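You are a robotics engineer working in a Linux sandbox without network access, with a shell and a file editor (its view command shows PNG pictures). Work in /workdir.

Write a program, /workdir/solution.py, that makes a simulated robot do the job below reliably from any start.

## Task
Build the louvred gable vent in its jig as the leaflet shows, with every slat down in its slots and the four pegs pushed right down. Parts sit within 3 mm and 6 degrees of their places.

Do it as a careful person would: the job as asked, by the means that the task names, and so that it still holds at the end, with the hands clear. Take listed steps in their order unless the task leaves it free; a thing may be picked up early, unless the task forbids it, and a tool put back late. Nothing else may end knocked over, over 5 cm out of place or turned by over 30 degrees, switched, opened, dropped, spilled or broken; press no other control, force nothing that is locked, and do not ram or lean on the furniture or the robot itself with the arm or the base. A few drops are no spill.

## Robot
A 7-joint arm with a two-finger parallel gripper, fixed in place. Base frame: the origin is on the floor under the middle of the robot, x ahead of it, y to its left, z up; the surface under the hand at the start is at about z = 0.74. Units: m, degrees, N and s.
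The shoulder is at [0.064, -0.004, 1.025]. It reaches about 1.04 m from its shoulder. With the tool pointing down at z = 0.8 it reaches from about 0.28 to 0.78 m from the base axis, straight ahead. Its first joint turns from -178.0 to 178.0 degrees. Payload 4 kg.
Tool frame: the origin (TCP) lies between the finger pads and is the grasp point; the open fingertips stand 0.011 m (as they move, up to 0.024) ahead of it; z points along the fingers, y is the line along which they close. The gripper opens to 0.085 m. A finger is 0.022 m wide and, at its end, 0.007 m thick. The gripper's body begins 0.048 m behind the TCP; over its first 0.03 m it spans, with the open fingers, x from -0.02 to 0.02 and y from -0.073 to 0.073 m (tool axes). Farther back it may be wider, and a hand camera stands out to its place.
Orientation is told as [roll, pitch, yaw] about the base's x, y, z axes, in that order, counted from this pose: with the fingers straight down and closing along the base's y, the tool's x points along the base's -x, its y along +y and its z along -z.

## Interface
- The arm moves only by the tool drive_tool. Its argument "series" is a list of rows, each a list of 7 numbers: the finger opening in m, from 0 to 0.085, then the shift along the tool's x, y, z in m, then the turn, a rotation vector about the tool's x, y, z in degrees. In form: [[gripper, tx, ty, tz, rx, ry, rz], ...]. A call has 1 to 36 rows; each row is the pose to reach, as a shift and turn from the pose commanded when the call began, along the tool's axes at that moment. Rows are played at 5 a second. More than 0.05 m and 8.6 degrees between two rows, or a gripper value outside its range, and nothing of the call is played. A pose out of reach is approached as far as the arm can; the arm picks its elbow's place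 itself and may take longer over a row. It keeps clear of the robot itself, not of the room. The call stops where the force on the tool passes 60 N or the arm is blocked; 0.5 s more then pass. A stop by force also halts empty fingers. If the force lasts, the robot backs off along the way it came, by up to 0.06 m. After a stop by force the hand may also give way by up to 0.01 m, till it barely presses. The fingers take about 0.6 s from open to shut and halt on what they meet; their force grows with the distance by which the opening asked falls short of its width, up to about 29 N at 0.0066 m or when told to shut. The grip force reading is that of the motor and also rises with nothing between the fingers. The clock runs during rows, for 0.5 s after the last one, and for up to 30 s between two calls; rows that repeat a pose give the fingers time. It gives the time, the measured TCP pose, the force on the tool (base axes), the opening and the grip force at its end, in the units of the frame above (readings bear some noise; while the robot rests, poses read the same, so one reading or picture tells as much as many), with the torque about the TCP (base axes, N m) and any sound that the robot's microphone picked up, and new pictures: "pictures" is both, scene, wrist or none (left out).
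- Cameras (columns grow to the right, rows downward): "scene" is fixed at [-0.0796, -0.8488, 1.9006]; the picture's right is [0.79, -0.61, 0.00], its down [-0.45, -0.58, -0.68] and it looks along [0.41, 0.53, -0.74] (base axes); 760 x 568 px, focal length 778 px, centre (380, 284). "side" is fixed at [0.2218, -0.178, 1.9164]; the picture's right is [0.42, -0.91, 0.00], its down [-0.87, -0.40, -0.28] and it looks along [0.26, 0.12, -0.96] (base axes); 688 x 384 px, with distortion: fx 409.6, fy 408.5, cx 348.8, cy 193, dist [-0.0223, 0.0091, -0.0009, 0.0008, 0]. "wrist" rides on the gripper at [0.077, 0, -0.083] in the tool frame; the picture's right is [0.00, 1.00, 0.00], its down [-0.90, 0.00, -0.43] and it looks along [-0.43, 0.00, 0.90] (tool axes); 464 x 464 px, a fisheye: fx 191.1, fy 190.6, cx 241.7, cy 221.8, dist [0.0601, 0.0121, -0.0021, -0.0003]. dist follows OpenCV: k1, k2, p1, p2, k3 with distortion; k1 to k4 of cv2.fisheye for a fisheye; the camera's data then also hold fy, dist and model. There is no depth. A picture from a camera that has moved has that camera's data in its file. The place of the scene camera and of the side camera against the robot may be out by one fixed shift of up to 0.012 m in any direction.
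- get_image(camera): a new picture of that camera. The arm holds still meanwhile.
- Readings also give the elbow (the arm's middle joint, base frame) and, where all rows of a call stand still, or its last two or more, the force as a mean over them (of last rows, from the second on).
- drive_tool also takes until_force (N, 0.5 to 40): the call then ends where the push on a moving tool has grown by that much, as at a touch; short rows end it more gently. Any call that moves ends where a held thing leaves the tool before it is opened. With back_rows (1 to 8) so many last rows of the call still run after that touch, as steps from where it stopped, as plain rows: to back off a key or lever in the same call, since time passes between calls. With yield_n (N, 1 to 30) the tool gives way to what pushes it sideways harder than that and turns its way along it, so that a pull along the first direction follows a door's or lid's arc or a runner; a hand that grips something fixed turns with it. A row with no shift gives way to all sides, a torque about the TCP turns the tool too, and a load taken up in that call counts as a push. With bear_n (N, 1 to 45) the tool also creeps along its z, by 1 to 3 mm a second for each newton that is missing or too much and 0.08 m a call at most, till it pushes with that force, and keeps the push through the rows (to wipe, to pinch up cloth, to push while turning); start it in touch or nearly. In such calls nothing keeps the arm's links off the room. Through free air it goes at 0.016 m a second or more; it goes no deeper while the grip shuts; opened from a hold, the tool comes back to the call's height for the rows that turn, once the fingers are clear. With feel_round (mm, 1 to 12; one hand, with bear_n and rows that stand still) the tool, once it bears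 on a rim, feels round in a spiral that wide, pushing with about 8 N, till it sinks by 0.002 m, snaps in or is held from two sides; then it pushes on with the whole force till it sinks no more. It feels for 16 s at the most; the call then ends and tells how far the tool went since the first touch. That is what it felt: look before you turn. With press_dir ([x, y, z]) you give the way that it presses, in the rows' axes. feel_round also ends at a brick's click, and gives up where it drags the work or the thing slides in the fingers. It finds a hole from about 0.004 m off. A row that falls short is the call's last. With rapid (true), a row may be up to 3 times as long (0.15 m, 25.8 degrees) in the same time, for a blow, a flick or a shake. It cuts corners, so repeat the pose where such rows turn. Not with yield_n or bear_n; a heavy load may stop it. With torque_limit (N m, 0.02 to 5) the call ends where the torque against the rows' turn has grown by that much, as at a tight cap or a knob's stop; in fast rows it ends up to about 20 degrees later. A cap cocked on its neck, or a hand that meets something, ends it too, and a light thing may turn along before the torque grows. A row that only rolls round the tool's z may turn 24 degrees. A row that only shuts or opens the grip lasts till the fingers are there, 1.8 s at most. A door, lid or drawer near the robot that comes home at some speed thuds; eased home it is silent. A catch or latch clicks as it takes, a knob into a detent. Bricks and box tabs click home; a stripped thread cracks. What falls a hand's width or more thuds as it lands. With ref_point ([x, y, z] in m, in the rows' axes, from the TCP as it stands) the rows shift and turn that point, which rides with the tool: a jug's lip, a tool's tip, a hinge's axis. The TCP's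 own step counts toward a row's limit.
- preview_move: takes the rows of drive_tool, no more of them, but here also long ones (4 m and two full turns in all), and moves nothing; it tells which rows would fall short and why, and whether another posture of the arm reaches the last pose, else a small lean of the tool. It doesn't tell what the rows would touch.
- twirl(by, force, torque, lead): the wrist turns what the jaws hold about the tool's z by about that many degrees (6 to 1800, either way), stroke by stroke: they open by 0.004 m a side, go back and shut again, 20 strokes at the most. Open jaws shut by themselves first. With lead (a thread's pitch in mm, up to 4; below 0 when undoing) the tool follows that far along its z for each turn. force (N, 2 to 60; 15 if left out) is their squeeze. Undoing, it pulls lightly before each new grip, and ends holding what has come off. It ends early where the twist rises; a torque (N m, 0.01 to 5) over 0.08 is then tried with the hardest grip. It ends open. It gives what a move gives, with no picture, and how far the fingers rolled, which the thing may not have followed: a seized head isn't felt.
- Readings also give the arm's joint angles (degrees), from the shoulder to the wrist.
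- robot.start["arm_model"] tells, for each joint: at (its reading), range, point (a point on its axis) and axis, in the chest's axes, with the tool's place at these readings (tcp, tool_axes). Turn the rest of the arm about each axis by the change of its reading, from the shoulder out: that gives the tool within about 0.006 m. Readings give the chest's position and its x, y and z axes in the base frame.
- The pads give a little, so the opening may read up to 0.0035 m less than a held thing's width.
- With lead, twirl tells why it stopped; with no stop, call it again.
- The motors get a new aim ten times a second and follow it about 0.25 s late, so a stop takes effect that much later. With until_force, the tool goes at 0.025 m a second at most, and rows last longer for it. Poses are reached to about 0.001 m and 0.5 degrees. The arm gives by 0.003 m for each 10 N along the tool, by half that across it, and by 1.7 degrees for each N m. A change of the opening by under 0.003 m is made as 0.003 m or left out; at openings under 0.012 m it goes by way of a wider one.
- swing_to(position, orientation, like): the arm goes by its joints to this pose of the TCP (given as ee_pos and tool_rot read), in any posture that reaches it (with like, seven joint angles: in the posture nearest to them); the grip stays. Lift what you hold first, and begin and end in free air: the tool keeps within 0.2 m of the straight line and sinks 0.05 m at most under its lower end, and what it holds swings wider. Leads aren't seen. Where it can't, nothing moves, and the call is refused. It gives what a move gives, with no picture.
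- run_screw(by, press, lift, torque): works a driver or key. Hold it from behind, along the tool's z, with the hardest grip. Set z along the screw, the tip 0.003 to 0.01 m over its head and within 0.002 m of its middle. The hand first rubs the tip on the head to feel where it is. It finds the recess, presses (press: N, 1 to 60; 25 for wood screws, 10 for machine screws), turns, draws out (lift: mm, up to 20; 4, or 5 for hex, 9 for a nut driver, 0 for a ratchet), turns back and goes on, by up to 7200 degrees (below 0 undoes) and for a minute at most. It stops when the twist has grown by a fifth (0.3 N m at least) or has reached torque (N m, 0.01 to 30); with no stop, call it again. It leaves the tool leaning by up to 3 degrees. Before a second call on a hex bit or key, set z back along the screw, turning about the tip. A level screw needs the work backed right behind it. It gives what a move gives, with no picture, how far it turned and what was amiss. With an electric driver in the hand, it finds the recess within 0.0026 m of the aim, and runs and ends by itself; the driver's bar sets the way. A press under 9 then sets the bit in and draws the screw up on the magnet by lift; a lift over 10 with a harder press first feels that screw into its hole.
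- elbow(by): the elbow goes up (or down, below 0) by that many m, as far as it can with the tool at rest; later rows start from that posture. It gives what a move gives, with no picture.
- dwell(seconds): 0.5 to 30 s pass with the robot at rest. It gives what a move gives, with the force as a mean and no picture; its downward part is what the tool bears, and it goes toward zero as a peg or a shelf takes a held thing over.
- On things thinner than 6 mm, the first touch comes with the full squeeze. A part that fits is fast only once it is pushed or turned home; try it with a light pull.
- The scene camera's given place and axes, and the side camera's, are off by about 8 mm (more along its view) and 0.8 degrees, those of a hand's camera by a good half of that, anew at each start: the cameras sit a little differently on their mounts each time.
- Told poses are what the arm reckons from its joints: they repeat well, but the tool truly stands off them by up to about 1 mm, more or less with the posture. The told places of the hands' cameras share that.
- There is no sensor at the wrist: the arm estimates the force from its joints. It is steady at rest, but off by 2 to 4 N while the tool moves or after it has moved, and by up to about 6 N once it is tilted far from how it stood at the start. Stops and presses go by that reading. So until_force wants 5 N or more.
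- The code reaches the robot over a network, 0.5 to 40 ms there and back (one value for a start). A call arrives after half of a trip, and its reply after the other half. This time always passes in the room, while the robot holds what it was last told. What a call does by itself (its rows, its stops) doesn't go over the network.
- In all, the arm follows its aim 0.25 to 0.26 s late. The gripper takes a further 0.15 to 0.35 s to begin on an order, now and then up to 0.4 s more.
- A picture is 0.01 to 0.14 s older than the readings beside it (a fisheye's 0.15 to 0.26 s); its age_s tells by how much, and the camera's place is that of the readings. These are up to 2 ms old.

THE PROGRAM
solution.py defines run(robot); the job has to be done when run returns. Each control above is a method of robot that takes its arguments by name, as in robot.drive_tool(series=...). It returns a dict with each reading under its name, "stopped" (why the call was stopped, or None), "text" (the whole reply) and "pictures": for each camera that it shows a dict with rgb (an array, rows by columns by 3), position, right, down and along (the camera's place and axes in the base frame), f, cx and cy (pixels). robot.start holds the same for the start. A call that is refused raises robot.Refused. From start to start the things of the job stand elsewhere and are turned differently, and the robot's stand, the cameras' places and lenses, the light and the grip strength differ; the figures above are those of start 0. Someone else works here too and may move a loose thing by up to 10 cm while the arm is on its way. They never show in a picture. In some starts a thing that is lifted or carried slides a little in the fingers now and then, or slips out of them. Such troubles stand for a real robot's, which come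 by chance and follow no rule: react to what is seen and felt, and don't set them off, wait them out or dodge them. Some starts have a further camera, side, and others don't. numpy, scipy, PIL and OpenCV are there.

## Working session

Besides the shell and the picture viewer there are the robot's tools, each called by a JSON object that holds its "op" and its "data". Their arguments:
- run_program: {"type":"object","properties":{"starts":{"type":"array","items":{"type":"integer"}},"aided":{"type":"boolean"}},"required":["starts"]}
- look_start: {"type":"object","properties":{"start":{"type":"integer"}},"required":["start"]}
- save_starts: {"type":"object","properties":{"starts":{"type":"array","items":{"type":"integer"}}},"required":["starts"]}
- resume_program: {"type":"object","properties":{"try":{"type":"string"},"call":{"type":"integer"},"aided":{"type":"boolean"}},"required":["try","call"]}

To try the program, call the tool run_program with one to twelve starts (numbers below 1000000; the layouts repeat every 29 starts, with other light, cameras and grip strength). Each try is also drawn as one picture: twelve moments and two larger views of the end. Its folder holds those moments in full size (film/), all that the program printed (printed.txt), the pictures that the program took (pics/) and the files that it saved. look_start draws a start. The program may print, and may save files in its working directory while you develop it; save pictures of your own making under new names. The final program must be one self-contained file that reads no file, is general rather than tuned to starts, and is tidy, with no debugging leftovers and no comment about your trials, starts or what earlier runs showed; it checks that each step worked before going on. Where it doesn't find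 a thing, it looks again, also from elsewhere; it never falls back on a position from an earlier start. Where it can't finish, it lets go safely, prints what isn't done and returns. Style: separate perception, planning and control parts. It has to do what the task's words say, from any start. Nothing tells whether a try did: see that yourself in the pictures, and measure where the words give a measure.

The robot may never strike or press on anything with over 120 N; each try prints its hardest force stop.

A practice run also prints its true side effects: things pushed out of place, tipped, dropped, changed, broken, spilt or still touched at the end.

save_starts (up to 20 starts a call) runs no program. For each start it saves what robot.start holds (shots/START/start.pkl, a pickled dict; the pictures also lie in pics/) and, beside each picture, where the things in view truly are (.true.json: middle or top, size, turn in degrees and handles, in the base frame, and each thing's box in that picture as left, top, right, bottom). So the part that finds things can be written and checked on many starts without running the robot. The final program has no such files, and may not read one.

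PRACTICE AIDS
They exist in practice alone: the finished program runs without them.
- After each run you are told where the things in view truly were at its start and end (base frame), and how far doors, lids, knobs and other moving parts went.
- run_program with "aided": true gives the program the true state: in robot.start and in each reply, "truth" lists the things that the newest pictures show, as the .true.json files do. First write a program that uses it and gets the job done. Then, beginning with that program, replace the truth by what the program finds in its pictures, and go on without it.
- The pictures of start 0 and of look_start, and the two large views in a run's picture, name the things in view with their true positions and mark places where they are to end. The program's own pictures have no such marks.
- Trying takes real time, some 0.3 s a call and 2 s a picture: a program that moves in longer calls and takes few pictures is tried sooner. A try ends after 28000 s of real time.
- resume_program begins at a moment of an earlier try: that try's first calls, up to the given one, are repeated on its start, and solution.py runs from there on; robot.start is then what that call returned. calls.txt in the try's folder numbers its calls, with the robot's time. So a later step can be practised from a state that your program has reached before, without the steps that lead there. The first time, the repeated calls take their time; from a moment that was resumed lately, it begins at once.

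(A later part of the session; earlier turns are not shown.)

```bash
cd /workdir; wc -l src/*; cat src/00_head.py src/10_models.py
```

```text
  103 src/00_head.py
  296 src/10_models.py
  354 src/20_perception.py
  230 src/25_finding.py
  108 src/30_planning.py
  201 src/35_plans.py
   83 src/40_control.py
  281 src/50_job.py
 1656 total
"""Builds the louvred gable vent in its jig.

The file has five parts: geometry helpers, models of the kit, perception (edge fits in pictures of
the wrist camera), planning (kinematics, clearances, grasps), and control (arm moves and the job).
Lengths are in metres and angles in degrees, except in the part drawings, which are in millimetres.
"""
import collections
import contextlib
import copy
import functools
import itertools

import cv2
import numpy as np
from scipy.spatial import cKDTree
from scipy.spatial.transform import Rotation

# ----------------------------------------------------------------------------------------------
# Geometry
# ----------------------------------------------------------------------------------------------

MM = 0.001
X, Y, Z = np.eye(3)
TOOL_DOWN = np.diag([-1.0, 1.0, -1.0, 1.0])


def shift(x=0.0, y=0.0, z=0.0):
    """The 4x4 pose of a pure shift."""
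    pose = np.eye(4)
    pose[:3, 3] = x, y, z
    return pose


def turn(vector):
    """The 4x4 pose of a pure turn, given as a rotation vector in degrees."""
    pose = np.eye(4)
    angle = float(np.linalg.norm(vector))
    if angle > 1e-9:
        x, y, z = np.asarray(vector) / angle
        cross = np.array([[0, -z, y], [z, 0, -x], [-y, x, 0]])
        angle = np.radians(angle)
        pose[:3, :3] += np.sin(angle) * cross + (1 - np.cos(angle)) * cross @ cross
    return pose


def turn_about(vector, pivot):
    return shift(*pivot) @ turn(vector) @ shift(*-np.asarray(pivot))


def inverse(pose):
    result = np.eye(4)
    result[:3, :3] = pose[:3, :3].T
    result[:3, 3] = -pose[:3, :3].T @ pose[:3, 3]
    return result


def apply(pose, points):
    return np.asarray(points) @ pose[:3, :3].T + pose[:3, 3]


def rotation_vector(pose):
    return Rotation.from_matrix(pose[:3, :3]).as_rotvec(degrees=True)


def angle_between(first, second):
    return float(np.linalg.norm(rotation_vector(inverse(first) @ second)))


def distance_between(first, second):
    return float(np.linalg.norm(first[:3, 3] - second[:3, 3]))


def blend(first, second, share):
    """The pose that lies the given share of the way from the first to the second."""
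    step = inverse(first) @ second
    return first @ shift(*step[:3, 3] * share) @ turn(rotation_vector(step) * share)


def unit(vectors):
    return vectors / np.maximum(np.linalg.norm(vectors, axis=-1, keepdims=True), 1e-12)


def heading(vector):
    return float(np.degrees(np.arctan2(vector[1], vector[0])))


def pose_from_axes(position, x_axis, y_axis, z_axis):
    pose = shift(*position)
    pose[:3, :3] = Rotation.from_matrix(np.column_stack([x_axis, y_axis, z_axis])).as_matrix()
    return pose


def tool_pose(reading):
    """The pose of the tool in a reading of the robot."""
    pose = shift(*reading["ee_pos"])
    pose[:3, :3] = Rotation.from_euler("xyz", reading["tool_rot"], degrees=True).as_matrix()
    return pose @ TOOL_DOWN


def tool_angles(pose):
    return Rotation.from_matrix((pose @ TOOL_DOWN)[:3, :3]).as_euler("xyz", degrees=True)


# ----------------------------------------------------------------------------------------------
# Models of the kit and of the hand
# ----------------------------------------------------------------------------------------------

TABLE_Z = 0.74
BOARD = 12.0            # thickness of the jig's board
JAMB_Y, RAIL_X = 77.0, 140.0    # places of jambs and rails, from the middle of the jig
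SLOT_XS = -5.25 + 38.0 * (np.arange(6) - 2.5)     # where the slots cross a jamb's half height
SLOT_UP = unit(X + Z)   # the way out of a slot
HOLE = 6.4              # radius of the peg holes

# Spreads of what is known before a fit: shifts (m) and turns (degrees) along the parent's axes.
LYING = (0.02, 0.02, 0.0001, 0.01, 0.01, 10)
LEANING = (0.01, 0.01, 0.01, 10, 10, 10)
IN_RACK = (0.003, 0.003, 0.0002, 0.1, 0.1, 2)
IN_HOLE = (0.003, 0.003, 0.0002, 1, 1, 1)
SEATED = (0.0004, 0.0004, 0.00005, 0.01, 0.01, 0.15)
RELEASED = (0.002, 0.002, 0.002, 1, 1, 1)
MOUNTED = (0.01, 0.01, 0.01, 0.7, 0.7, 0.7)
PINCHED = (0.0003, 0.0001, 0.0001, 0.1, 0.1, 0.1)
SLIDDEN = (0.005, 0.0002, 0.005, 0.3, 5, 0.15)


def prism_edges(outline, axis, low, high):
    """Edges (start, end, normal, other normal) of an outline drawn out along an axis."""
    def point(corner, height):
        return np.roll([height, corner[0], corner[1]], axis).astype(float)

    corners = np.array(outline, float)
    following = np.roll(corners, -1, axis=0)
    if np.sum(corners[:, 0] * following[:, 1] - corners[:, 1] * following[:, 0]) < 0:
        return prism_edges(outline[::-1], axis, low, high)
    normals = [unit(point((dy, -dx), 0)) for dx, dy in following - corners]
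    along, edges = np.eye(3)[axis], []
    for k, (start, end) in enumerate(zip(corners, following)):
        edges += [(point(start, low), point(end, low), normals[k], -along),
                  (point(start, high), point(end, high), normals[k], along),
                  (point(start, low), point(start, high), normals[k], normals[k - 1])]
    return edges


def box_edges(low, high):
    outline = [(low[0], low[1]), (high[0], low[1]), (high[0], high[1]), (low[0], high[1])]
    return prism_edges(outline, 2, low[2], high[2])


def rim_edges(centre, radius, face, solid=False):
    """Short edges round a hole in a face, or round the end of a solid rod."""
    edges = []
    for angle in np.radians(np.arange(0, 360, 22.5)):
        out = np.cos(angle) * X + np.sin(angle) * Y
        middle, step = np.add(centre, radius * out), 0.1 * np.cross(Z, out)
        edges.append((middle - step, middle + step, face, out if solid else face))
    return edges


def both_ends(low, high):
    """A box and its mirror image in x."""
    return [(low, high), ((-high[0], low[1], low[2]), (-low[0], high[1], high[2]))]


def box_frame(low, high):
    """Points along the twelve edges of a box."""
    steps = [np.linspace(a, b, 2 + int((b - a) / 0.012)) for a, b in zip(low, high)]
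    grid = np.array(list(itertools.product(*steps)))
    return grid[np.sum((grid == low) | (grid == high), axis=1) >= 2]


def box_pieces(low, high):
    """The corners of the short pieces into which a box is cut to draw it through a fisheye."""
    cuts = [np.linspace(a, b, 2 + int((b - a) / 0.06)) for a, b in zip(low, high)]
    spans = itertools.product(*(zip(cut, cut[1:]) for cut in cuts))
    return [list(itertools.product(*span)) for span in spans]


class Shape:
    """A rigid thing as sampled edges, which pictures show, and boxes, which hide and collide."""

    def __init__(self, name, edges, boxes, spacing=3.0, lathe=(), colour="wood"):
        self.name, self.colour = name, colour
        self.lathe = np.array(lathe) * MM       # heights and radii, if it is round about z
        self.boxes = np.array(boxes, float) * MM
        self.low, self.high = self.boxes[:, 0].min(axis=0), self.boxes[:, 1].max(axis=0)
        self.size = self.high - self.low
        self.corners = np.array(list(itertools.product(*zip(self.low, self.high))))
        rows = []
        for number, (start, end, normal, other) in enumerate(edges):
            length = np.linalg.norm(end - start)
            count = max(1, int((length - 3) / spacing))
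            for place in np.linspace(2.5, length - 2.5, count) if count > 1 else [length / 2]:
                tangent = (end - start) / length
                rows.append([*(start + place * tangent) * MM, *tangent, *normal, *other, number])
        self.samples = np.array(rows).reshape(-1, 13)
        self.shell = np.vstack([box_frame(low, high) for low, high in self.boxes] + [self.boxes.mean(axis=1)])
        self.pieces = np.vstack([box_pieces(low, high) for low, high in self.boxes])

    def samples_from(self, eye):
        """Rows of point, tangent, two face normals and edge number, as seen from a point."""
        if not len(self.lathe):
            return self.samples
        front, rows = unit(eye * [1, 1, 0]), [self.samples]
        heights = np.arange(self.low[2] + 0.0015, self.high[2] - 0.003, 0.003)
        radii = np.interp(heights, *self.lathe.T)
        lean = min(0.9, radii.max() / max(np.linalg.norm(eye[:2]), 1e-6))
        for side in (-1, 1):
            out = side * np.sqrt(1 - lean ** 2) * np.cross(Z, front) + lean * front
            rows += [[*(radius * out + height * Z), *Z, *front, *front, 100 + side]
                     for height, radius in zip(heights, radii)]
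        return np.vstack(rows)


def jamb_shape(name, side):
    """A jamb, notches up, with its slots in the face that looks along side * y."""
    outline = [(-25, -164), (-25, 164), (25, 164), (25, 152.35), (0, 152.35), (0, 127.65),
               (25, 127.65), (25, -127.65), (0, -127.65), (0, -152.35), (25, -152.35), (25, -164)]
    edges = [edge for edge in prism_edges(outline, 1, -12, 12)
             if not np.allclose((edge[0] + edge[1]) / 2, (0, 12 * side, 25))]
    face, across, last = side * Y, np.cross(Y, SLOT_UP), -127.65
    for x in SLOT_XS:
        lip, middle = x + 16.3, np.array([x, 12 * side, 0])
        edges += [(np.array([last, 12 * side, 25]), np.array([lip, 12 * side, 25]), Z, face),
                  (np.array([lip, 4 * side, 25]), np.array([lip, 12 * side, 25]), Z, across),
                  (np.array([lip, 4 * side, 25]), np.array([lip + 15, 4 * side, 25]), Z, face)]
        for wall in (-4.25 * across, 4.25 * across):
            edges.append((middle + wall - 25 * SLOT_UP, middle + wall + 20 * SLOT_UP, face, face))
        last = lip + 18
    for x in (-RAIL_X, RAIL_X):
        edges += rim_edges((x, 0, 0), HOLE - 0.2, Z) + rim_edges((x, 0, -25), HOLE - 0.2, -Z)
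    boxes = [((-164, -12, -25), (164, 12, 0)), ((-127.65, -12, -25), (127.65, 12, 25))]
    return Shape(name, edges, boxes + both_ends((152.35, -12, -25), (164, 12, 25)), colour="red")


def rail_shape():
    outline = [(25, -100.6), (25, 100.6), (-25, 100.6), (-25, 89.5), (0.5, 89.5), (0.5, 64.3),
               (-25, 64.3), (-25, -64.3), (0.5, -64.3), (0.5, -89.5), (-25, -89.5), (-25, -100.6)]
    edges = prism_edges(outline, 1, -11.92, 11.92)
    for x in (-JAMB_Y, JAMB_Y):
        edges += rim_edges((x, 0, 25), HOLE + 0.1, Z) + rim_edges((x, 0, 0.5), HOLE + 0.1, -Z)
    boxes = [((-100.6, -12, 0.5), (100.6, 12, 25)), ((-64.3, -12, -25), (64.3, 12, 25))]
    return Shape("rail", edges, boxes + both_ends((89.5, -12, -25), (100.6, 12, 25)))


def strip_shape():
    edges = box_edges((-157.8, -15.85, -7.5), (157.8, 15.85, 7.5))
    for x, side in itertools.product((-RAIL_X, RAIL_X), (-1, 1)):
        edges += rim_edges((x, 0, 7.5 * side), HOLE + 0.1, side * Z)
    return Shape("cover strip", edges, [((-158, -16, -7.5), (158, 16, 7.5))])


def slat_shape():
    outline = [(-27.6, -69), (-27.6, 69), (-24.6, 71.7), (24.6, 71.7), (27.6, 69), (27.6, -69),
               (24.6, -71.7), (-24.6, -71.7)]
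    boxes = [((-69, -4, -28), (69, 4, 28)), ((-72, -4, -25), (72, 4, 25))]
    return Shape("slat", prism_edges(outline, 1, -3.7, 3.7), boxes)


def peg_shape():
    """A peg with its pointed end down."""
    edges = rim_edges((0, 0, 42.2), 5.3, Z, solid=True) + rim_edges((0, 0, -42.5), 3, -Z, solid=True)
    boxes = [((-4.2, -4.2, -37), (4.2, 4.2, 42.5)), ((-6, -0.5, -31), (6, 0.5, 41)),
             ((-0.5, -6, -31), (0.5, 6, 41)), ((-2.1, -2.1, -42.5), (2.1, 2.1, -37))]
    return Shape("peg", edges, boxes, lathe=[(-42.5, 3), (-31, 6), (42.5, 6)])


def block_shape(name, size, spacing=3.0):
    half = np.array(size) / 2
    return Shape(name, box_edges(-half, half), [(-half, half)], spacing)


def jig_shape():
    """The board with its four pockets; the origin is on the table under its middle."""
    board = ((-181.7, -105.8, 0), (181.7, 105.8, BOARD))
    edges, boxes = [edge for edge in box_edges(*board) if edge[0][2] + edge[1][2] > BOARD], [board]
    top = BOARD + 13.7
    for y in (-JAMB_Y, JAMB_Y):
        outline = [(153.2, y - 24.8), (179.8, y - 24.8), (179.8, y + 24.8), (153.2, y + 24.8),
                   (153.2, y + 12.65), (164.65, y + 12.65), (164.65, y - 12.65), (153.2, y - 12.65)]
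        for end in (-1, 1):
            pocket = prism_edges([(end * a, b) for a, b in outline], 2, BOARD, top)
            edges += [edge for edge in pocket if edge[0][2] + edge[1][2] > 2 * BOARD]
        boxes += (both_ends((153.2, y - 24.8, BOARD), (179.8, y - 12.65, top))
                  + both_ends((153.2, y + 12.65, BOARD), (179.8, y + 24.8, top))
                  + both_ends((164.65, y - 24.8, BOARD), (179.8, y + 24.8, top)))
    return Shape("jig", edges, boxes)


def fingertip(opening):
    """How far the fingertips stand ahead of the TCP."""
    return float(np.sqrt(0.0572 ** 2 - (opening / 2 - 0.005) ** 2) - 0.0335)


def hand_boxes(opening):
    """Boxes that hold the fingers, the gripper's body and the wrist, in the tool frame."""
    half, tip = opening / 2 / MM, fingertip(opening) / MM
    finger = [((-11.5, half, tip - 14), (11.5, half + 7.5, tip)),
              ((-11.5, half, tip - 39), (11.5, half + 14, tip - 14)),
              ((-16, half + 1, tip - 46), (16, half + 25, tip - 36)),
              ((-20, half * 0.75, -62), (20, half + 33, tip - 44))]
    mirrored = [((low[0], -high[1], low[2]), (high[0], -low[1], high[2])) for low, high in finger]
    body = [((-20, -66 - half / 6, -95), (20, 66 + half / 6, -54)),
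            ((-38, -43, -150), (38, 43, -64)), ((-48, -48, -340), (48, 48, -150))]
    return finger + mirrored + body


@functools.lru_cache(maxsize=None)
def hand_shape(opening):
    camera = [((55, -25, -125), (102, 25, -72)), ((35, -48, -210), (100, 48, -125))]
    return Shape("hand", [], hand_boxes(opening) + camera)


CAMERA_MOUNT = pose_from_axes((0.07633, -0.0003, -0.08384), Y, (-0.9025, 0, -0.4307),
                              (-0.4307, 0, 0.9025))

JIG, RAIL, STRIP, SLAT, PEG = jig_shape(), rail_shape(), strip_shape(), slat_shape(), peg_shape()
BACK_JAMB, FRONT_JAMB = jamb_shape("back jamb", -1), jamb_shape("front jamb", 1)
SMALL = SLAT, PEG       # parts that the camera can't place well while they are in the hand
PEG_BLOCK = block_shape("peg block", (148, 40, 32))
SLAT_RACK = block_shape("slat rack", (90, 214, 26))
LEAFLET = block_shape("leaflet", (420, 297, 1), spacing=12.0)
LEAFLET_LEAN = shift(z=0.004) @ turn(58 * X) @ shift(y=0.1485)     # from the middle of its foot
BACK_SEAT = shift(0, JAMB_Y * MM, (BOARD + 25) * MM)


class Body:
    """A thing at a pose: in the base frame, or in the tool frame while it is held."""

    def __init__(self, shape, pose, freedom=LYING, held=False):
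        self.shape, self.pose, self.freedom, self.held = shape, pose, freedom, held
        self.holder = None      # the rack or block in which it stands
        self.astray = False     # whether it has been dropped, or left short of its seat

    @property
    def centre(self):
        return self.pose[:3, 3]

    @property
    def lowest(self):
        return float(apply(self.pose, self.shape.shell)[:, 2].min())

    @property
    def highest(self):
        return float(apply(self.pose, self.shape.shell)[:, 2].max())


def resting(shape, attitude=np.eye(4), x=0.0, y=0.0, z=0.0, freedom=LYING):
    """A body on a level surface, at a place given in millimetres."""
    return Body(shape, shift(x * MM, y * MM, z * MM - Body(shape, attitude).lowest) @ attitude, freedom)


def placed(group, frame):
    return [Body(body.shape, frame @ body.pose, body.freedom) for body in group]


def on_table(x, y, angle):
    return shift(x, y, TABLE_Z) @ turn(angle * Z)


def distances_to_boxes(points, boxes):
    outside = np.maximum(boxes[:, None, 0] - points, points - boxes[:, None, 1])
    return np.linalg.norm(np.maximum(outside, 0), axis=2) + np.minimum(outside.max(axis=2), 0)


def gap(first, second, enough):
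    """The distance between two bodies, told no higher than what is enough."""
    least = enough
    for one, other in ((first, second), (second, first)):
        points = apply(inverse(other.pose) @ one.pose, one.shape.shell)
        near = ((points > other.shape.low - enough) & (points < other.shape.high + enough)).all(axis=1)
        if near.any():
            least = min(least, distances_to_boxes(points[near], other.shape.boxes).min())
    return float(least)


def clearance(body, obstacles, enough=0.05):
    """The least distance from a body to the obstacles."""
    corners = apply(body.pose, body.shape.corners)
    low, high = corners.min(axis=0) - enough, corners.max(axis=0) + enough
    least = enough
    for other in obstacles:
        corners = apply(other.pose, other.shape.corners)
        if (corners.min(axis=0) < high).all() and (corners.max(axis=0) > low).all():
            least = min(least, gap(body, other, enough))
    return least


UPRIGHT, ON_SIDE, TIP_AHEAD = np.eye(4), turn(90 * X), turn(-90 * Y)
FALLEN = {FRONT_JAMB: [ON_SIDE, inverse(ON_SIDE)], RAIL: [ON_SIDE], STRIP: [], SLAT: [ON_SIDE], PEG: [TIP_AHEAD]}

# The kit as it is laid out: groups of bodies, each with the one that rests on the table first.
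JIG_GROUP = [Body(JIG, np.eye(4)), Body(BACK_JAMB, BACK_SEAT)]
KIT = [[resting(FRONT_JAMB)],
       [resting(SLAT_RACK)] + [resting(SLAT, y=y, z=8, freedom=IN_RACK) for y in range(-90, 91, 36)],
       [resting(PEG_BLOCK)] + [resting(PEG, x=x, z=8, freedom=IN_HOLE) for x in range(-54, 55, 36)],
       [resting(STRIP)], [resting(RAIL)], [resting(STRIP)], [resting(RAIL)]]
```

```bash
cd /workdir; cat src/20_perception.py src/25_finding.py
```

```text
# ----------------------------------------------------------------------------------------------
# Perception
# ----------------------------------------------------------------------------------------------

FIELD_RADIUS = 224      # of the fisheye's picture, in pixels
FIELD_ROWS = 336        # below this row the picture shows only the hand
TONE = 1.6              # edges lie truest in pictures raised to this power
PROFILE = np.arange(-12, 12.01, 0.5)


def hidden_by(boxes, points, eye):
    """Which points some box hides from the eye; all in the boxes' frame."""
    rays = eye - points
    rays[np.abs(rays) < 1e-9] = 1e-9
    near = (boxes[:, None, 0] + 0.0006 - points) / rays
    far = (boxes[:, None, 1] - 0.0006 - points) / rays
    enter, leave = np.minimum(near, far).max(axis=2), np.maximum(near, far).min(axis=2)
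    return ((enter < leave) & (leave > 0) & (enter < 1)).any(axis=0)


class Eye:
    """The wrist camera's true place on its mount and its colour cast; shared by all its pictures."""

    def __init__(self):
        self.pose, self.cast = CAMERA_MOUNT.copy(), np.zeros(3)

    def balance(self, views):
        """Takes the cast from the table, the coolest large surface in the views."""
        logs = np.vstack([view.logs[view.area > 0] for view in views])
        logs = logs[(logs[:, 1] > np.median(logs[:, 1])) & (logs.max(axis=1) < np.log(250))]
        warmth = logs[:, 0] - logs[:, 2]
        cool = logs[warmth < np.percentile(warmth, 30)]
        self.cast = np.median(cool - cool[:, 1:2], axis=0)


class View:
    """A picture of the wrist camera, with the pose from which it was taken."""

    def __init__(self, picture, opening, eye):
        self.rgb, self.opening, self.eye = picture["rgb"][:FIELD_ROWS].copy(), opening, eye
        self.focal = np.array([picture["f"], picture["fy"]])
        self.middle = np.array([picture["cx"], picture["cy"]])
        self.distortion = np.asarray(picture["dist"])
        told = pose_from_axes(*(picture[key] for key in ("position", "right", "down", "along")))
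        self.told_tool = told @ inverse(CAMERA_MOUNT)
        self.slack = np.eye(4)      # true tool pose against the told one
        self.toned = (255 * (self.rgb / 255.0) ** TONE).astype(np.float32)
        self.logs = np.log(cv2.GaussianBlur(self.rgb.astype(np.float32), (0, 0), 0.7) + 10)
        self.area = self.open_area()

    @property
    def tool(self):
        return self.told_tool @ self.slack

    @property
    def camera(self):
        return self.tool @ self.eye.pose

    def pose_of(self, body):
        return self.tool @ body.pose if body.held else body.pose

    def pixels(self, points, camera=None):
        local = apply(inverse(self.camera if camera is None else camera), points)
        radius = np.hypot(local[..., 0], local[..., 1]) + 1e-12
        angle = np.minimum(np.arctan2(radius, local[..., 2]), 1.5)
        scale = angle * np.polyval([*self.distortion[::-1], 1], angle ** 2) / radius
        return self.middle + self.focal * local[..., :2] * scale[..., None]

    def open_area(self):
        """A mask of the pixels that show the room rather than the hand or the lens's rim."""
        mask = np.zeros(self.rgb.shape[:2], np.uint8)
        cv2.circle(mask, tuple(int(v) for v in self.middle), FIELD_RADIUS, 1, -1)
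        mask[:3] = mask[-3:] = mask[:, :3] = mask[:, -3:] = 0
        steps = np.array(list(itertools.product((0, 0.5, 1), repeat=3)))
        for low, high in np.array(hand_boxes(self.opening)[:-1]) * MM:
            low = np.maximum(low, (-1, -1, -0.085))
            points = self.pixels(low + steps * (high - low), self.eye.pose)
            hull = cv2.convexHull(np.round(points).astype(np.int32))
            cv2.fillConvexPoly(mask, hull, 0)
        return cv2.erode(mask, np.ones((5, 5), np.uint8))

    def colours(self):
        """How much each pixel looks like wood of any kind, and like red wood, from 0 to 1."""
        red, green, blue = np.moveaxis(self.logs - self.eye.cast, -1, 0)
        glare = 0.1 * np.clip((self.logs[..., 0] - np.log(245)) * 12, 0, 1)
        levels = {"wood": red - blue + glare - 0.1, "red": red - green + glare - 0.24}
        return {name: np.clip(level / 0.1, 0, 1).astype(np.float32) for name, level in levels.items()}

    def silhouette(self, bodies):
        mask = np.zeros(self.area.shape, np.uint8)
        for body in bodies:
            for corners in self.pixels(apply(self.pose_of(body), body.shape.pieces)):
                cv2.fillConvexPoly(mask, cv2.convexHull(np.round(corners).astype(np.int32)), 1)
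        return mask

    def look_up(self, image, pixels, method=cv2.INTER_LINEAR):
        grid = pixels.astype(np.float32)
        if grid.ndim == 2:
            return self.look_up(image, grid[:, None], method)[:, 0] if len(grid) else image[:0, 0]
        return cv2.remap(image, grid[..., 0], grid[..., 1], method)

    def edge_peaks(self, pixels, normals):
        """Offsets along the normals at which edges show, and their strengths from 0 to 1."""
        line = pixels[:, None] + PROFILE[:, None] * normals[:, None]
        aside = normals[:, None, ::-1] * [-0.8, 0.8]
        profile = sum(self.look_up(self.toned, line + k * aside, cv2.INTER_CUBIC) for k in (-1, 0, 1)) / 3
        slope = np.linalg.norm(profile[:, 2:] - profile[:, :-2], axis=2)
        before, here, after = slope[:, :-2], slope[:, 1:-1], slope[:, 2:]
        offsets = PROFILE[2:-2] + 0.25 * (before - after) / np.minimum(before - 2 * here + after, -1e-6)
        grain = 1.0 + 0.22 * np.sqrt(np.maximum(profile[:, 2:-2].mean(axis=2), 0))
        excess = np.maximum(here / grain - 1, 0) * ((here > before) & (here >= after))
        return offsets, excess / (excess + 3)


class Sighting:
    """The edge samples of a body that a view can show, and where they fall in it."""

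    def __init__(self, view, body, others, reach):
        pose, eye = view.pose_of(body), view.camera[:3, 3]
        local_eye = apply(inverse(pose), eye)
        rows = body.shape.samples_from(local_eye)
        rays = unit(local_eye - rows[:, :3])
        facing = np.maximum(np.sum(rays * rows[:, 6:9], axis=1), np.sum(rays * rows[:, 9:12], axis=1))
        rows = rows[(facing > 0.12) & (np.linalg.norm(local_eye - rows[:, :3], axis=1) < reach)]
        points = apply(pose, rows[:, :3])
        keep = view.look_up(view.area, view.pixels(points), cv2.INTER_NEAREST) > 0
        for other in others:
            if keep.any() and lies_between(view.pose_of(other), other.shape, points[keep], eye):
                back = inverse(view.pose_of(other))
                keep[keep] = ~hidden_by(other.shape.boxes, apply(back, points[keep]), apply(back, eye))
        self.body, self.rows, self.points = body, rows[keep], points[keep]
        self.pixels = view.pixels(self.points)
        step = view.pixels(self.points + MM * self.rows[:, 3:6] @ pose[:3, :3].T) - self.pixels
        self.normals = unit(step)[:, ::-1] * [-1, 1]
        self.weights = np.minimum(1, np.linalg.norm(step, axis=1))
        self.crowded = np.zeros(len(self.points), bool)

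    def match(self, view, window):
        """Offsets of the likeliest edges within about a window of pixels, and their strengths."""
        if not len(self.pixels):
            return np.zeros(0), np.zeros(0)
        offsets, strengths = view.edge_peaks(self.pixels, self.normals)
        chances = strengths * np.exp(-0.5 * (offsets / window) ** 2)
        best = np.arange(len(chances)), chances.argmax(axis=1)
        return offsets[best], strengths[best] * (chances[best] > 1e-3)


def lies_between(pose, shape, points, eye):
    """A quick test whether a shape can stand between some points and the eye at all."""
    corners = apply(pose, shape.corners)
    low, high = corners.min(axis=0), corners.max(axis=0)
    if eye[2] > high[2] > points[:, 2].min():
        share = np.maximum(high[2] - points[:, 2:], 0) / np.maximum(eye[2] - points[:, 2:], 1e-6)
        span = np.vstack([points, points + share * (eye - points)])
    else:
        span = np.vstack([points, eye])
    return bool((span.min(axis=0) < high).all() and (span.max(axis=0) > low).all()
                and points[:, 2].min() < high[2])


def mark_crowded(sightings):
    """Marks samples with a parallel edge so near in the picture that the two run together."""
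    pixels, normals, points = (np.vstack([getattr(s, key) for s in sightings])
                               for key in ("pixels", "normals", "points"))
    edges = np.concatenate([s.rows[:, 12] + 1000 * k for k, s in enumerate(sightings)])
    a, b = cKDTree(pixels).query_pairs(4.0, output_type="ndarray").T
    gap = np.abs(np.sum((pixels[a] - pixels[b]) * normals[a], axis=1))
    close = ((edges[a] != edges[b]) & (np.abs(np.sum(normals[a] * normals[b], axis=1)) > 0.97)
             & (gap < 3) & (gap > 0.25))
    crowded = np.zeros(len(pixels), bool)
    crowded[a[close]] = crowded[b[close]] = True
    for sighting, marks in zip(sightings, np.split(crowded, np.cumsum([len(s.pixels) for s in sightings]))):
        sighting.crowded = marks


class Unknown:
    """A pose that a fit may change, by a shift and a turn about a pivot in its parent's frame."""

    def __init__(self, owner, spread, attribute="pose", pivot=None, expected=None):
        self.owner, self.attribute = owner, attribute
        self.expected = getattr(owner, attribute).copy() if expected is None else expected
        self.pivot = self.expected[:3, 3].copy() if pivot is None else np.asarray(pivot, float)
        self.stiffness = 1 / np.square(spread)

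    def change(self):
        """The shift and turn that lead from the expected pose to the present one."""
        motion = getattr(self.owner, self.attribute) @ inverse(self.expected)
        return np.r_[apply(motion, self.pivot) - self.pivot, rotation_vector(motion)]

    def step(self, twist):
        motion = shift(*twist[:3]) @ turn_about(twist[3:], self.pivot)
        setattr(self.owner, self.attribute, motion @ getattr(self.owner, self.attribute))

    def jacobian(self, parent, points, gradients):
        """Pixel offsets per unit of twist, for points that ride with this pose."""
        local, pull = apply(inverse(parent), points), gradients @ parent[:3, :3]
        return np.hstack([pull, np.radians(np.cross(local - self.pivot, pull))])


def fit(views, unknowns, shown, others=(), windows=(4, 3, 2, 1.5, 1, 0.8), reach=0.6):
    """Moves the unknown poses till the edges of the shown bodies lie on edges in the views."""
    slots = {id(u.owner): (slice(6 * k, 6 * k + 6), u) for k, u in enumerate(unknowns)}
    everything = list(shown) + [body for body in others if body not in shown]
    for window in windows:
        stiffness = np.concatenate([u.stiffness for u in unknowns])
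        matrix = np.diag(stiffness)
        vector = -stiffness * np.concatenate([u.change() for u in unknowns])
        for view in views:
            sightings = [Sighting(view, body, everything, reach) for body in shown]
            mark_crowded(sightings)
            for seen in sightings:
                offsets, strengths = seen.match(view, window)
                weights = strengths * seen.weights / (1 + (offsets / (0.6 * window)) ** 2)
                weights *= np.where(seen.crowded, 0.5 if window > 1.5 else 0.05, 1) * 4 / window ** 2
                gradients = np.column_stack([
                    np.sum((view.pixels(seen.points + 1e-4 * axis) - seen.pixels) * seen.normals, axis=1)
                    for axis in (X, Y, Z)]) / 1e-4
                movers = [(seen.body, view.tool if seen.body.held else np.eye(4), 1), (view.eye, view.tool, -1)]
                if not seen.body.held:
                    movers.append((view, view.told_tool, -1))
                jacobian = np.zeros((len(offsets), len(vector)))
                for owner, parent, sign in movers:
                    if id(owner) in slots:
                        columns, unknown = slots[id(owner)]
                        jacobian[:, columns] = sign * unknown.jacobian(parent, seen.points, gradients)
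                matrix += jacobian.T @ (jacobian * weights[:, None])
                vector += jacobian.T @ (weights * offsets)
        for unknown, twist in zip(unknowns, np.linalg.solve(matrix, vector).reshape(-1, 6)):
            unknown.step(twist)
    return np.sqrt(np.diag(np.linalg.inv(matrix))).reshape(-1, 6)


def slack_of(view, spread=0.0003):
    """The small error of the told tool pose in one view, as an unknown."""
    return Unknown(view, [spread] * 3 + [spread * 150] * 3, "slack", (0, 0, 0), np.eye(4))


def edge_support(views, body, others=(), reach=0.6, within=1.0):
    """How well edges in the views bear out a body, both along and across its length: 0 to 1."""
    found, sought = np.zeros(2), np.zeros(2)
    length = np.argmax(body.shape.size)
    for view in views:
        seen = Sighting(view, body, [body, *others], reach)
        offsets, strengths = seen.match(view, within)
        upward = view.pose_of(body)[2, :3]
        on_top = np.maximum(seen.rows[:, 6:9] @ upward, seen.rows[:, 9:12] @ upward) > 0.5
        weights = seen.weights * np.where(on_top, 1, 0.3)
        across = (np.abs(seen.rows[:, 3 + length]) < 0.9).astype(int)
        hits = np.minimum(1, 2.5 * strengths) * (np.abs(offsets) < within)
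        found += np.bincount(across, weights * hits, 2)
        sought += np.bincount(across, weights, 2)
    return float(np.sqrt(np.prod((found + 0.6) / (sought + 2))))


def colour_support(views, body, others=()):
    """How well a body's colour fills its outline in the views, and ends there: 0 to 1."""
    found, sought = np.zeros(2), np.zeros(2)
    for view in views:
        inside, level = view.silhouette([body]), view.colours[body.shape.colour]
        near, far = (cv2.dilate(inside, np.ones((size, size), np.uint8)) for size in (3, 9))
        around = (far > near) & (cv2.dilate(view.silhouette(others), np.ones((3, 3), np.uint8)) == 0)
        for k, (mask, value) in enumerate(((inside > 0, level), (around, 1 - level))):
            mask &= view.area > 0
            found[k] += value[mask].sum()
            sought[k] += mask.sum()
    fill, rim = (found + [0, 10]) / (sought + [30, 10])
    return float(fill * (1 + rim) / 2)


def overlap(views, bodies, colour):
    """Pixels of a colour within the outline of some bodies, less those of other colours."""
    total = 0.0
    for view in views:
        levels = view.colours[colour][(view.silhouette(bodies) & view.area) > 0]
        total += 2 * levels.sum() - len(levels)
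    return total


def climb(score, steps, halvings=3):
    """The numbers, starting from zeros, at which a score is highest; by steps that shrink."""
    steps = np.diag(np.asarray(steps, float))
    place = np.zeros(len(steps))
    best = score(place)
    for _ in range(halvings + 1):
        for _ in range(6):
            before = best
            for step in np.vstack([steps, -steps]):
                value = score(place + step)
< truncated lines 290-294 >
...  steps /= 2
    score(place)
    return place


class PlaneMap:
    """Edges and one colour of several views, laid over each other on a level plane."""

    def __init__(self, views, colour, height, middle, radius, cell):
        self.middle, self.cell = np.asarray(middle[:2]), cell
        steps = np.arange(-int(radius / cell), int(radius / cell) + 1) * cell
        xs, ys = np.meshgrid(steps + middle[0], steps + middle[1])
        points = np.stack([xs, ys, np.full_like(xs, height)], axis=-1)
        total, weight = np.zeros(xs.shape + (3,), np.float32), np.full(xs.shape, 1e-6, np.float32)
        for view in views:
            pixels = view.pixels(points)
            rays = points - view.camera[:3, 3]
            lengths = np.linalg.norm(rays, axis=-1)
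            share = view.look_up(view.area, pixels, cv2.INTER_NEAREST) * (rays[..., 2] / lengths ** 2) ** 4
            logs = view.look_up(view.logs, pixels)
            dx, dy = (cv2.Sobel(logs, cv2.CV_32F, *order) / 8 for order in ((1, 0), (0, 1)))
            stretch = np.sum(dx * dx - dy * dy, axis=-1), np.sum(2 * dx * dy, axis=-1)
            size = np.hypot(*stretch) + 1e-9
            slope = np.sqrt(size) * lengths / (view.focal[0] * cell)
            strength = slope / (slope + 0.1) / size
            layers = stretch[0] * strength, stretch[1] * strength, view.look_up(view.colours[colour], pixels)
            total += np.stack(layers, -1) * share[..., None]
            weight += share
        self.layers = total / weight[..., None]

    def rectangles(self, length, width, count):
        """The likeliest places (x, y, heading) of a rectangle of the map's colour."""
        size = len(self.layers)
        long, wide = length / self.cell, width / self.cell
        best, best_angle = np.zeros((size, size), np.float32), np.zeros((size, size), np.float32)
        for angle in np.linspace(0, 180, int(long * 0.8), endpoint=False):
            double = np.radians(2 * angle)
            ends = self.layers[..., 0] * np.cos(double) + self.layers[..., 1] * np.sin(double)
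            spin = cv2.getRotationMatrix2D(((size - 1) / 2,) * 2, angle, 1)
            ends, fill = (cv2.warpAffine(layer.astype(np.float32), spin, (size, size))
                          for layer in (ends, self.layers[..., 2]))
            score = cv2.blur(fill, (odd(long - 2), odd(wide - 2))) ** 4
            for layer, dx, dy in ((cv2.blur(-ends, (odd(long - 2), 1)), 0, wide / 2),
                                  (cv2.blur(ends, (1, odd(wide - 2))), long / 2, 0),
                                  (1.2 - cv2.blur(fill, (3, odd(wide - 2))), long / 2 + 2.5, 0)):
                layer = np.sqrt(np.maximum(layer, 0.02))
                for sign in (-1, 1):
                    score *= cv2.warpAffine(layer, np.float32([[1, 0, sign * dx], [0, 1, sign * dy]]), (size, size))
            score = cv2.warpAffine(score, spin, (size, size), flags=cv2.INTER_LINEAR | cv2.WARP_INVERSE_MAP)
            best_angle[score > best] = angle
            best = np.maximum(best, score)
        rows, columns = np.nonzero((best == cv2.dilate(best, np.ones((7, 7), np.uint8))) & (best > 0.002))
        order = np.argsort(-best[rows, columns])[:count]
        return [(*(self.middle + (np.array([c, r]) - (size - 1) / 2) * self.cell), float(best_angle[r, c]))
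                for r, c in zip(rows[order], columns[order])]


def odd(number):
    return max(1, int(number) // 2 * 2 + 1)


def views_of(views, bodies, count):
    """The views in which some bodies show largest."""
    sizes = [int((view.silhouette(bodies) & view.area).sum()) for view in views]
    return [views[k] for k in np.argsort(sizes)[::-1][:count] if sizes[k] > 100]


def credit(views, bodies, others):
    """How well the views bear out a group of bodies, by edges and by colour: 0 to 1."""
    edges = np.mean([edge_support(views, body, [*bodies, *others]) for body in bodies])
    return float(edges * colour_support(views, bodies[0], [*bodies[1:], *others]))


def settle(views, group, frame, others):
    """A group of bodies fitted to the views from a rough frame, as (credit, bodies)."""
    bodies = placed(group, frame)
    fit(views, [Unknown(body, body.freedom) for body in bodies], bodies, others, (3, 2, 1.5, 1))
    bodies[0].holder = group[0].holder
    room = clearance(bodies[0], [other for other in others if other is not group[0].holder], 0.01)
    return credit(views, bodies, others) * (room > -0.002), bodies


def onto_colour(views, group, frame):
    """The frame nearby in which a group of bodies covers the most of its colour."""
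    def moved(step):
        return frame @ shift(*step[:2]) @ turn(step[2] * Z)

    colour = group[0].shape.colour
    return moved(climb(lambda step: overlap(views, placed(group, moved(step)), colour), (0.008, 0.004, 2), 2))


def find_group(views, group, middle, radius, others, tries=6):
    """The likeliest place of a group of bodies on the table, as (credit, bodies)."""
    main, found = group[0], [(0.0, [])]
    size = np.ptp(apply(main.pose, main.shape.corners), axis=0)[:2]
    plan = PlaneMap(views, main.shape.colour, TABLE_Z + main.highest, middle, radius, min(0.004, size.min() / 5))
    frames = [on_table(x, y, angle + 90 * (size[1] > size[0]))
              for x, y, angle in plan.rectangles(size.max(), size.min(), 5 * tries)]
    frames = [frame for frame in frames if clearance(placed(group, frame)[0], others, 0.01) > -0.005]
    turns = {SLAT_RACK: range(0, 360, 45), STRIP: [0], SLAT: [0]}.get(main.shape, [0, 180])
    for frame in frames[:tries]:
        near = views_of(views, placed(group, frame), 3)
        for angle in turns if near else ():
            start = frame @ turn(angle * Z)
            found += [settle(near, group, rough, others) for rough in (start, onto_colour(near, group, start))]
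        if max(score for score, _ in found) > 0.7:
            break
    return max(found, key=lambda result: result[0])


def find_part(views, part, middle, radius, others):
    """A single part, as (credit, bodies): where it last stood, or standing or fallen elsewhere."""
    near = views_of(views, [part], 4)
    found = [settle(near, [part], shift(*step * part.pose[:3, 0]), others) for step in (0, -0.007, 0.007)]
    attitudes = ([] if part.shape in SMALL else [UPRIGHT]) + FALLEN[part.shape]
    for attitude in attitudes:
        if max(score for score, _ in found) < 0.65:
            score, bodies = find_group(views, [resting(part.shape, attitude)], middle, radius, others)
            found.append((score if attitude is UPRIGHT else score - 0.15, bodies))
    return max(found, key=lambda result: result[0])


def align_jig(views, frame, eye=None):
    """The jig and its jamb, moved from a rough frame onto their colours; with them the eye."""
    def score(step):
        bodies[:] = placed(JIG_GROUP, frame @ shift(*step[:2]) @ turn(step[2] * Z))
        if eye:
            eye.pose = shift(*step[3:]) @ CAMERA_MOUNT
        return overlap(views, bodies, "wood") + overlap(views, bodies[1:], "red")

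    bodies = []
    climb(score, (0.008, 0.008, 2) + (0.008,) * (3 if eye else 0))
    return bodies


def find_jig(views, middle, radius):
    """The rough frame of the jig, from the red jamb that stands on its board; or None."""
    best, found = 0.75, None
    for x, y, angle in PlaneMap(views, "red", TABLE_Z + 0.055, middle, radius, 0.004).rectangles(0.328, 0.024, 6):
        for frame in (on_table(x, y, angle + flip) @ shift(y=-JAMB_Y * MM) for flip in (0, 180)):
            near = views_of(views, placed(JIG_GROUP, frame), 2)
            jig, jamb = align_jig(near, frame)
            score = np.sqrt(colour_support(near, jig, [jamb]) * colour_support(near, jamb))
            if score > best:
                best, found = score, jig.pose
    return found


def calibrate(views, frame, eye):
    """Fits the jig, its jamb and the camera's place on the hand to views from several sides."""
    bodies = align_jig(views[:3], frame, eye)
    unknowns = [Unknown(body, LYING) for body in bodies] + [Unknown(eye, MOUNTED, expected=CAMERA_MOUNT)]
    fit(views[:3], unknowns, bodies, windows=(5, 4, 3, 2, 1.5))
    fit(views, unknowns, bodies, windows=(3, 2, 1.5))
    fit(views, unknowns + [slack_of(view) for view in views], bodies, windows=(1.5, 1, 1, 0.8, 0.8))
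    return bodies


def find_leaflet(views, jig):
    """The leaflet that leans behind the jig, from its outline."""
    rows = LEAFLET.samples[(LEAFLET.samples[:, 2] > 0) & (LEAFLET.samples[:, 5] == 0)][::3]
    sides = np.equal.outer(rows[:, 12], np.unique(rows[:, 12]))
    grid = list(itertools.product(np.arange(-0.2, 0.2, 0.012), np.arange(0.1, 0.28, 0.008)))
    poses = np.array([[jig.pose @ shift(x, y) @ turn(angle * Z) @ LEAFLET_LEAN for x, y in grid]
                      for angle in range(-18, 19, 2)])
    found, sought = np.zeros((2, *poses.shape[:2], sides.shape[1]))
    for view in views:
        grey = cv2.GaussianBlur(view.logs.mean(axis=2), (0, 0), 1.5)
        slopes = np.dstack([cv2.Sobel(grey, cv2.CV_32F, *order) / 8 for order in ((1, 0), (0, 1))])
        for k, batch in enumerate(poses):
            pixels, ahead = (view.pixels(np.einsum("nij,kj->nki", batch[:, :3, :3], local) + batch[:, None, :3, 3])
                             for local in (rows[:, :3], rows[:, :3] + MM * rows[:, 3:6]))
            normals = unit(ahead - pixels)[..., ::-1] * [-1, 1]
            across = np.abs(np.sum(view.look_up(slopes, pixels) * normals, axis=-1))
            inside = view.look_up(view.area, pixels, cv2.INTER_NEAREST).astype(float)
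            found[k] += (inside * across / (across + 0.02)) @ sides
            sought[k] += inside @ sides
    scores = np.prod(found / (sought + 2) + 0.1, axis=-1)
    return Body(LEAFLET, poses[np.unravel_index(scores.argmax(), scores.shape)])


def in_hand(view, part, hold, others):
    """A part that the fingers have just shut on, as a held body; the pads centre and square it."""
    error = inverse(view.tool) @ part.pose @ hold
    pose = shift(error[0, 3], 0, error[2, 3]) @ turn(rotation_vector(error)[1] * Y) @ inverse(hold)
    held = Body(part.shape, pose, held=True)
    if part.shape not in SMALL:
        fit([view], [Unknown(held, PINCHED)], [held], others, (3, 2, 1.5, 1, 1))
    return held


def locate_held(view, held, others):
    """Fits a held part, which may have slid down or swivelled between the pads."""
    def attempt(drop, pitch):
        start = shift(*-drop * view.tool[2, :3] * [1, 0, 1]) @ turn_about(pitch * Y, pad) @ held.pose
        body = Body(held.shape, start, held=True)
        fit([view], [Unknown(body, SLIDDEN, pivot=pad, expected=held.pose)], [body], others, (4, 3, 2, 1.5, 1))
        return edge_support([view], body, others) - drop - abs(pitch) / 500, body.pose

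    pad = (0, 0, fingertip(view.opening) - 0.008)
    starts = itertools.product((0, 0.006, 0.012), (0, -2, 2, -4.5, 4.5, -8, 8))
    held.pose = max((attempt(*start) for start in starts), key=lambda found: found[0])[1]


class Bench:
    """What is known about the things on the table."""

    SUPPORT = {SLAT_RACK: 0.6, PEG_BLOCK: 0.65, SLAT: 0.55, PEG: 0.4}   # needed for things with faint edges

    def __init__(self):
        self.jig = None
        self.fixtures, self.seated, self.loose = [], [], []
        self.missing = [placed(group, on_table(0, 0, 0)) for group in KIT]      # as they last stood
        self.vacated = []       # frames on the table from which parts have been taken

    def bodies(self, *without):
        return [body for body in self.fixtures + self.seated + self.loose if body not in without]

    def parts(self, shape):
        return [body for body in self.loose if body.shape is shape]

    def near(self, middle):
        return [body for body in self.loose if np.linalg.norm((body.centre - middle)[:2]) < 0.15]

    def group_of(self, body):
        return [body] + [other for other in self.loose if other.holder is body]

    def pick(self, part):
        self.loose.remove(part)
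        if not part.holder and not part.astray:
            self.vacated.append(on_table(*part.centre[:2], heading(part.pose[:3, 0])))

    def stray(self, part, there):
        """Takes in a part that has left the hand untimely; one that isn't there is to be looked for."""
        part.astray = True
        if there:
            self.loose.append(part)
        else:
            self.missing.append([part])

    def find_jig(self, views, close, frame, eye):
        """Takes in the jig and the leaflet, if the close views bear the jig out."""
        jig, jamb = calibrate(close, frame, eye)
        if credit(close, [jig, jamb], []) > 0.55:
            self.jig, self.seated = jig, [jamb]
            self.fixtures = [jig, find_leaflet(views + close, jig)]
        return self.jig is not None

    def confirm(self, views, body):
        """Fits a loose body afresh; tells whether it still is where it was."""
        fitted = Body(body.shape, body.pose)
        fit(views, [Unknown(fitted, body.freedom)], [fitted], self.bodies(body), (3, 2, 1.5, 1, 1))
        there = edge_support(views, fitted, self.bodies(body)) > self.SUPPORT.get(body.shape, 0.75)
        if there:
            motion = fitted.pose @ inverse(body.pose)
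            for member in self.group_of(body):
                member.pose = motion @ member.pose
        return there

    def review(self, views, middle):
        """Counts the loose bodies about a place as missing, unless the views bear them out."""
        for body in self.near(middle):
            if body in self.loose and not self.confirm(views, body):
                group = self.group_of(body)
                self.loose = [other for other in self.loose if other not in group]
                self.missing.append(group)

    def search(self, views, middle, radius):
        """Looks for all that is missing; tells whether all has been found."""
        for group in list(self.missing):
            main = group[0]
            if main.shape in FALLEN:
                score, bodies = find_part(views, main, middle, radius, self.bodies())
            else:
                frame = on_table(*main.centre[:2], heading(main.pose[:3, 0]))
                score, bodies = find_group(views, placed(group, inverse(frame)), middle, radius, self.bodies())
            if score > 0.45:
                bodies[0].astray = main.astray
                for body in bodies[1:]:
                    body.holder = bodies[0]
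                self.loose += bodies
                self.missing.remove(group)
        return not self.missing

    def sight(self, view, subject, spread):
        """Fits a held or released part together with the work in the jig; tells its support."""
        unknowns = [Unknown(subject, spread), slack_of(view, 0.0005)] + [Unknown(body, SEATED) for body in self.seated]
        fit([view], unknowns, [subject, self.jig, *self.seated], self.loose, (4, 3, 2, 1.5, 1, 1), 0.35)
        return edge_support([view], subject, self.bodies())
```

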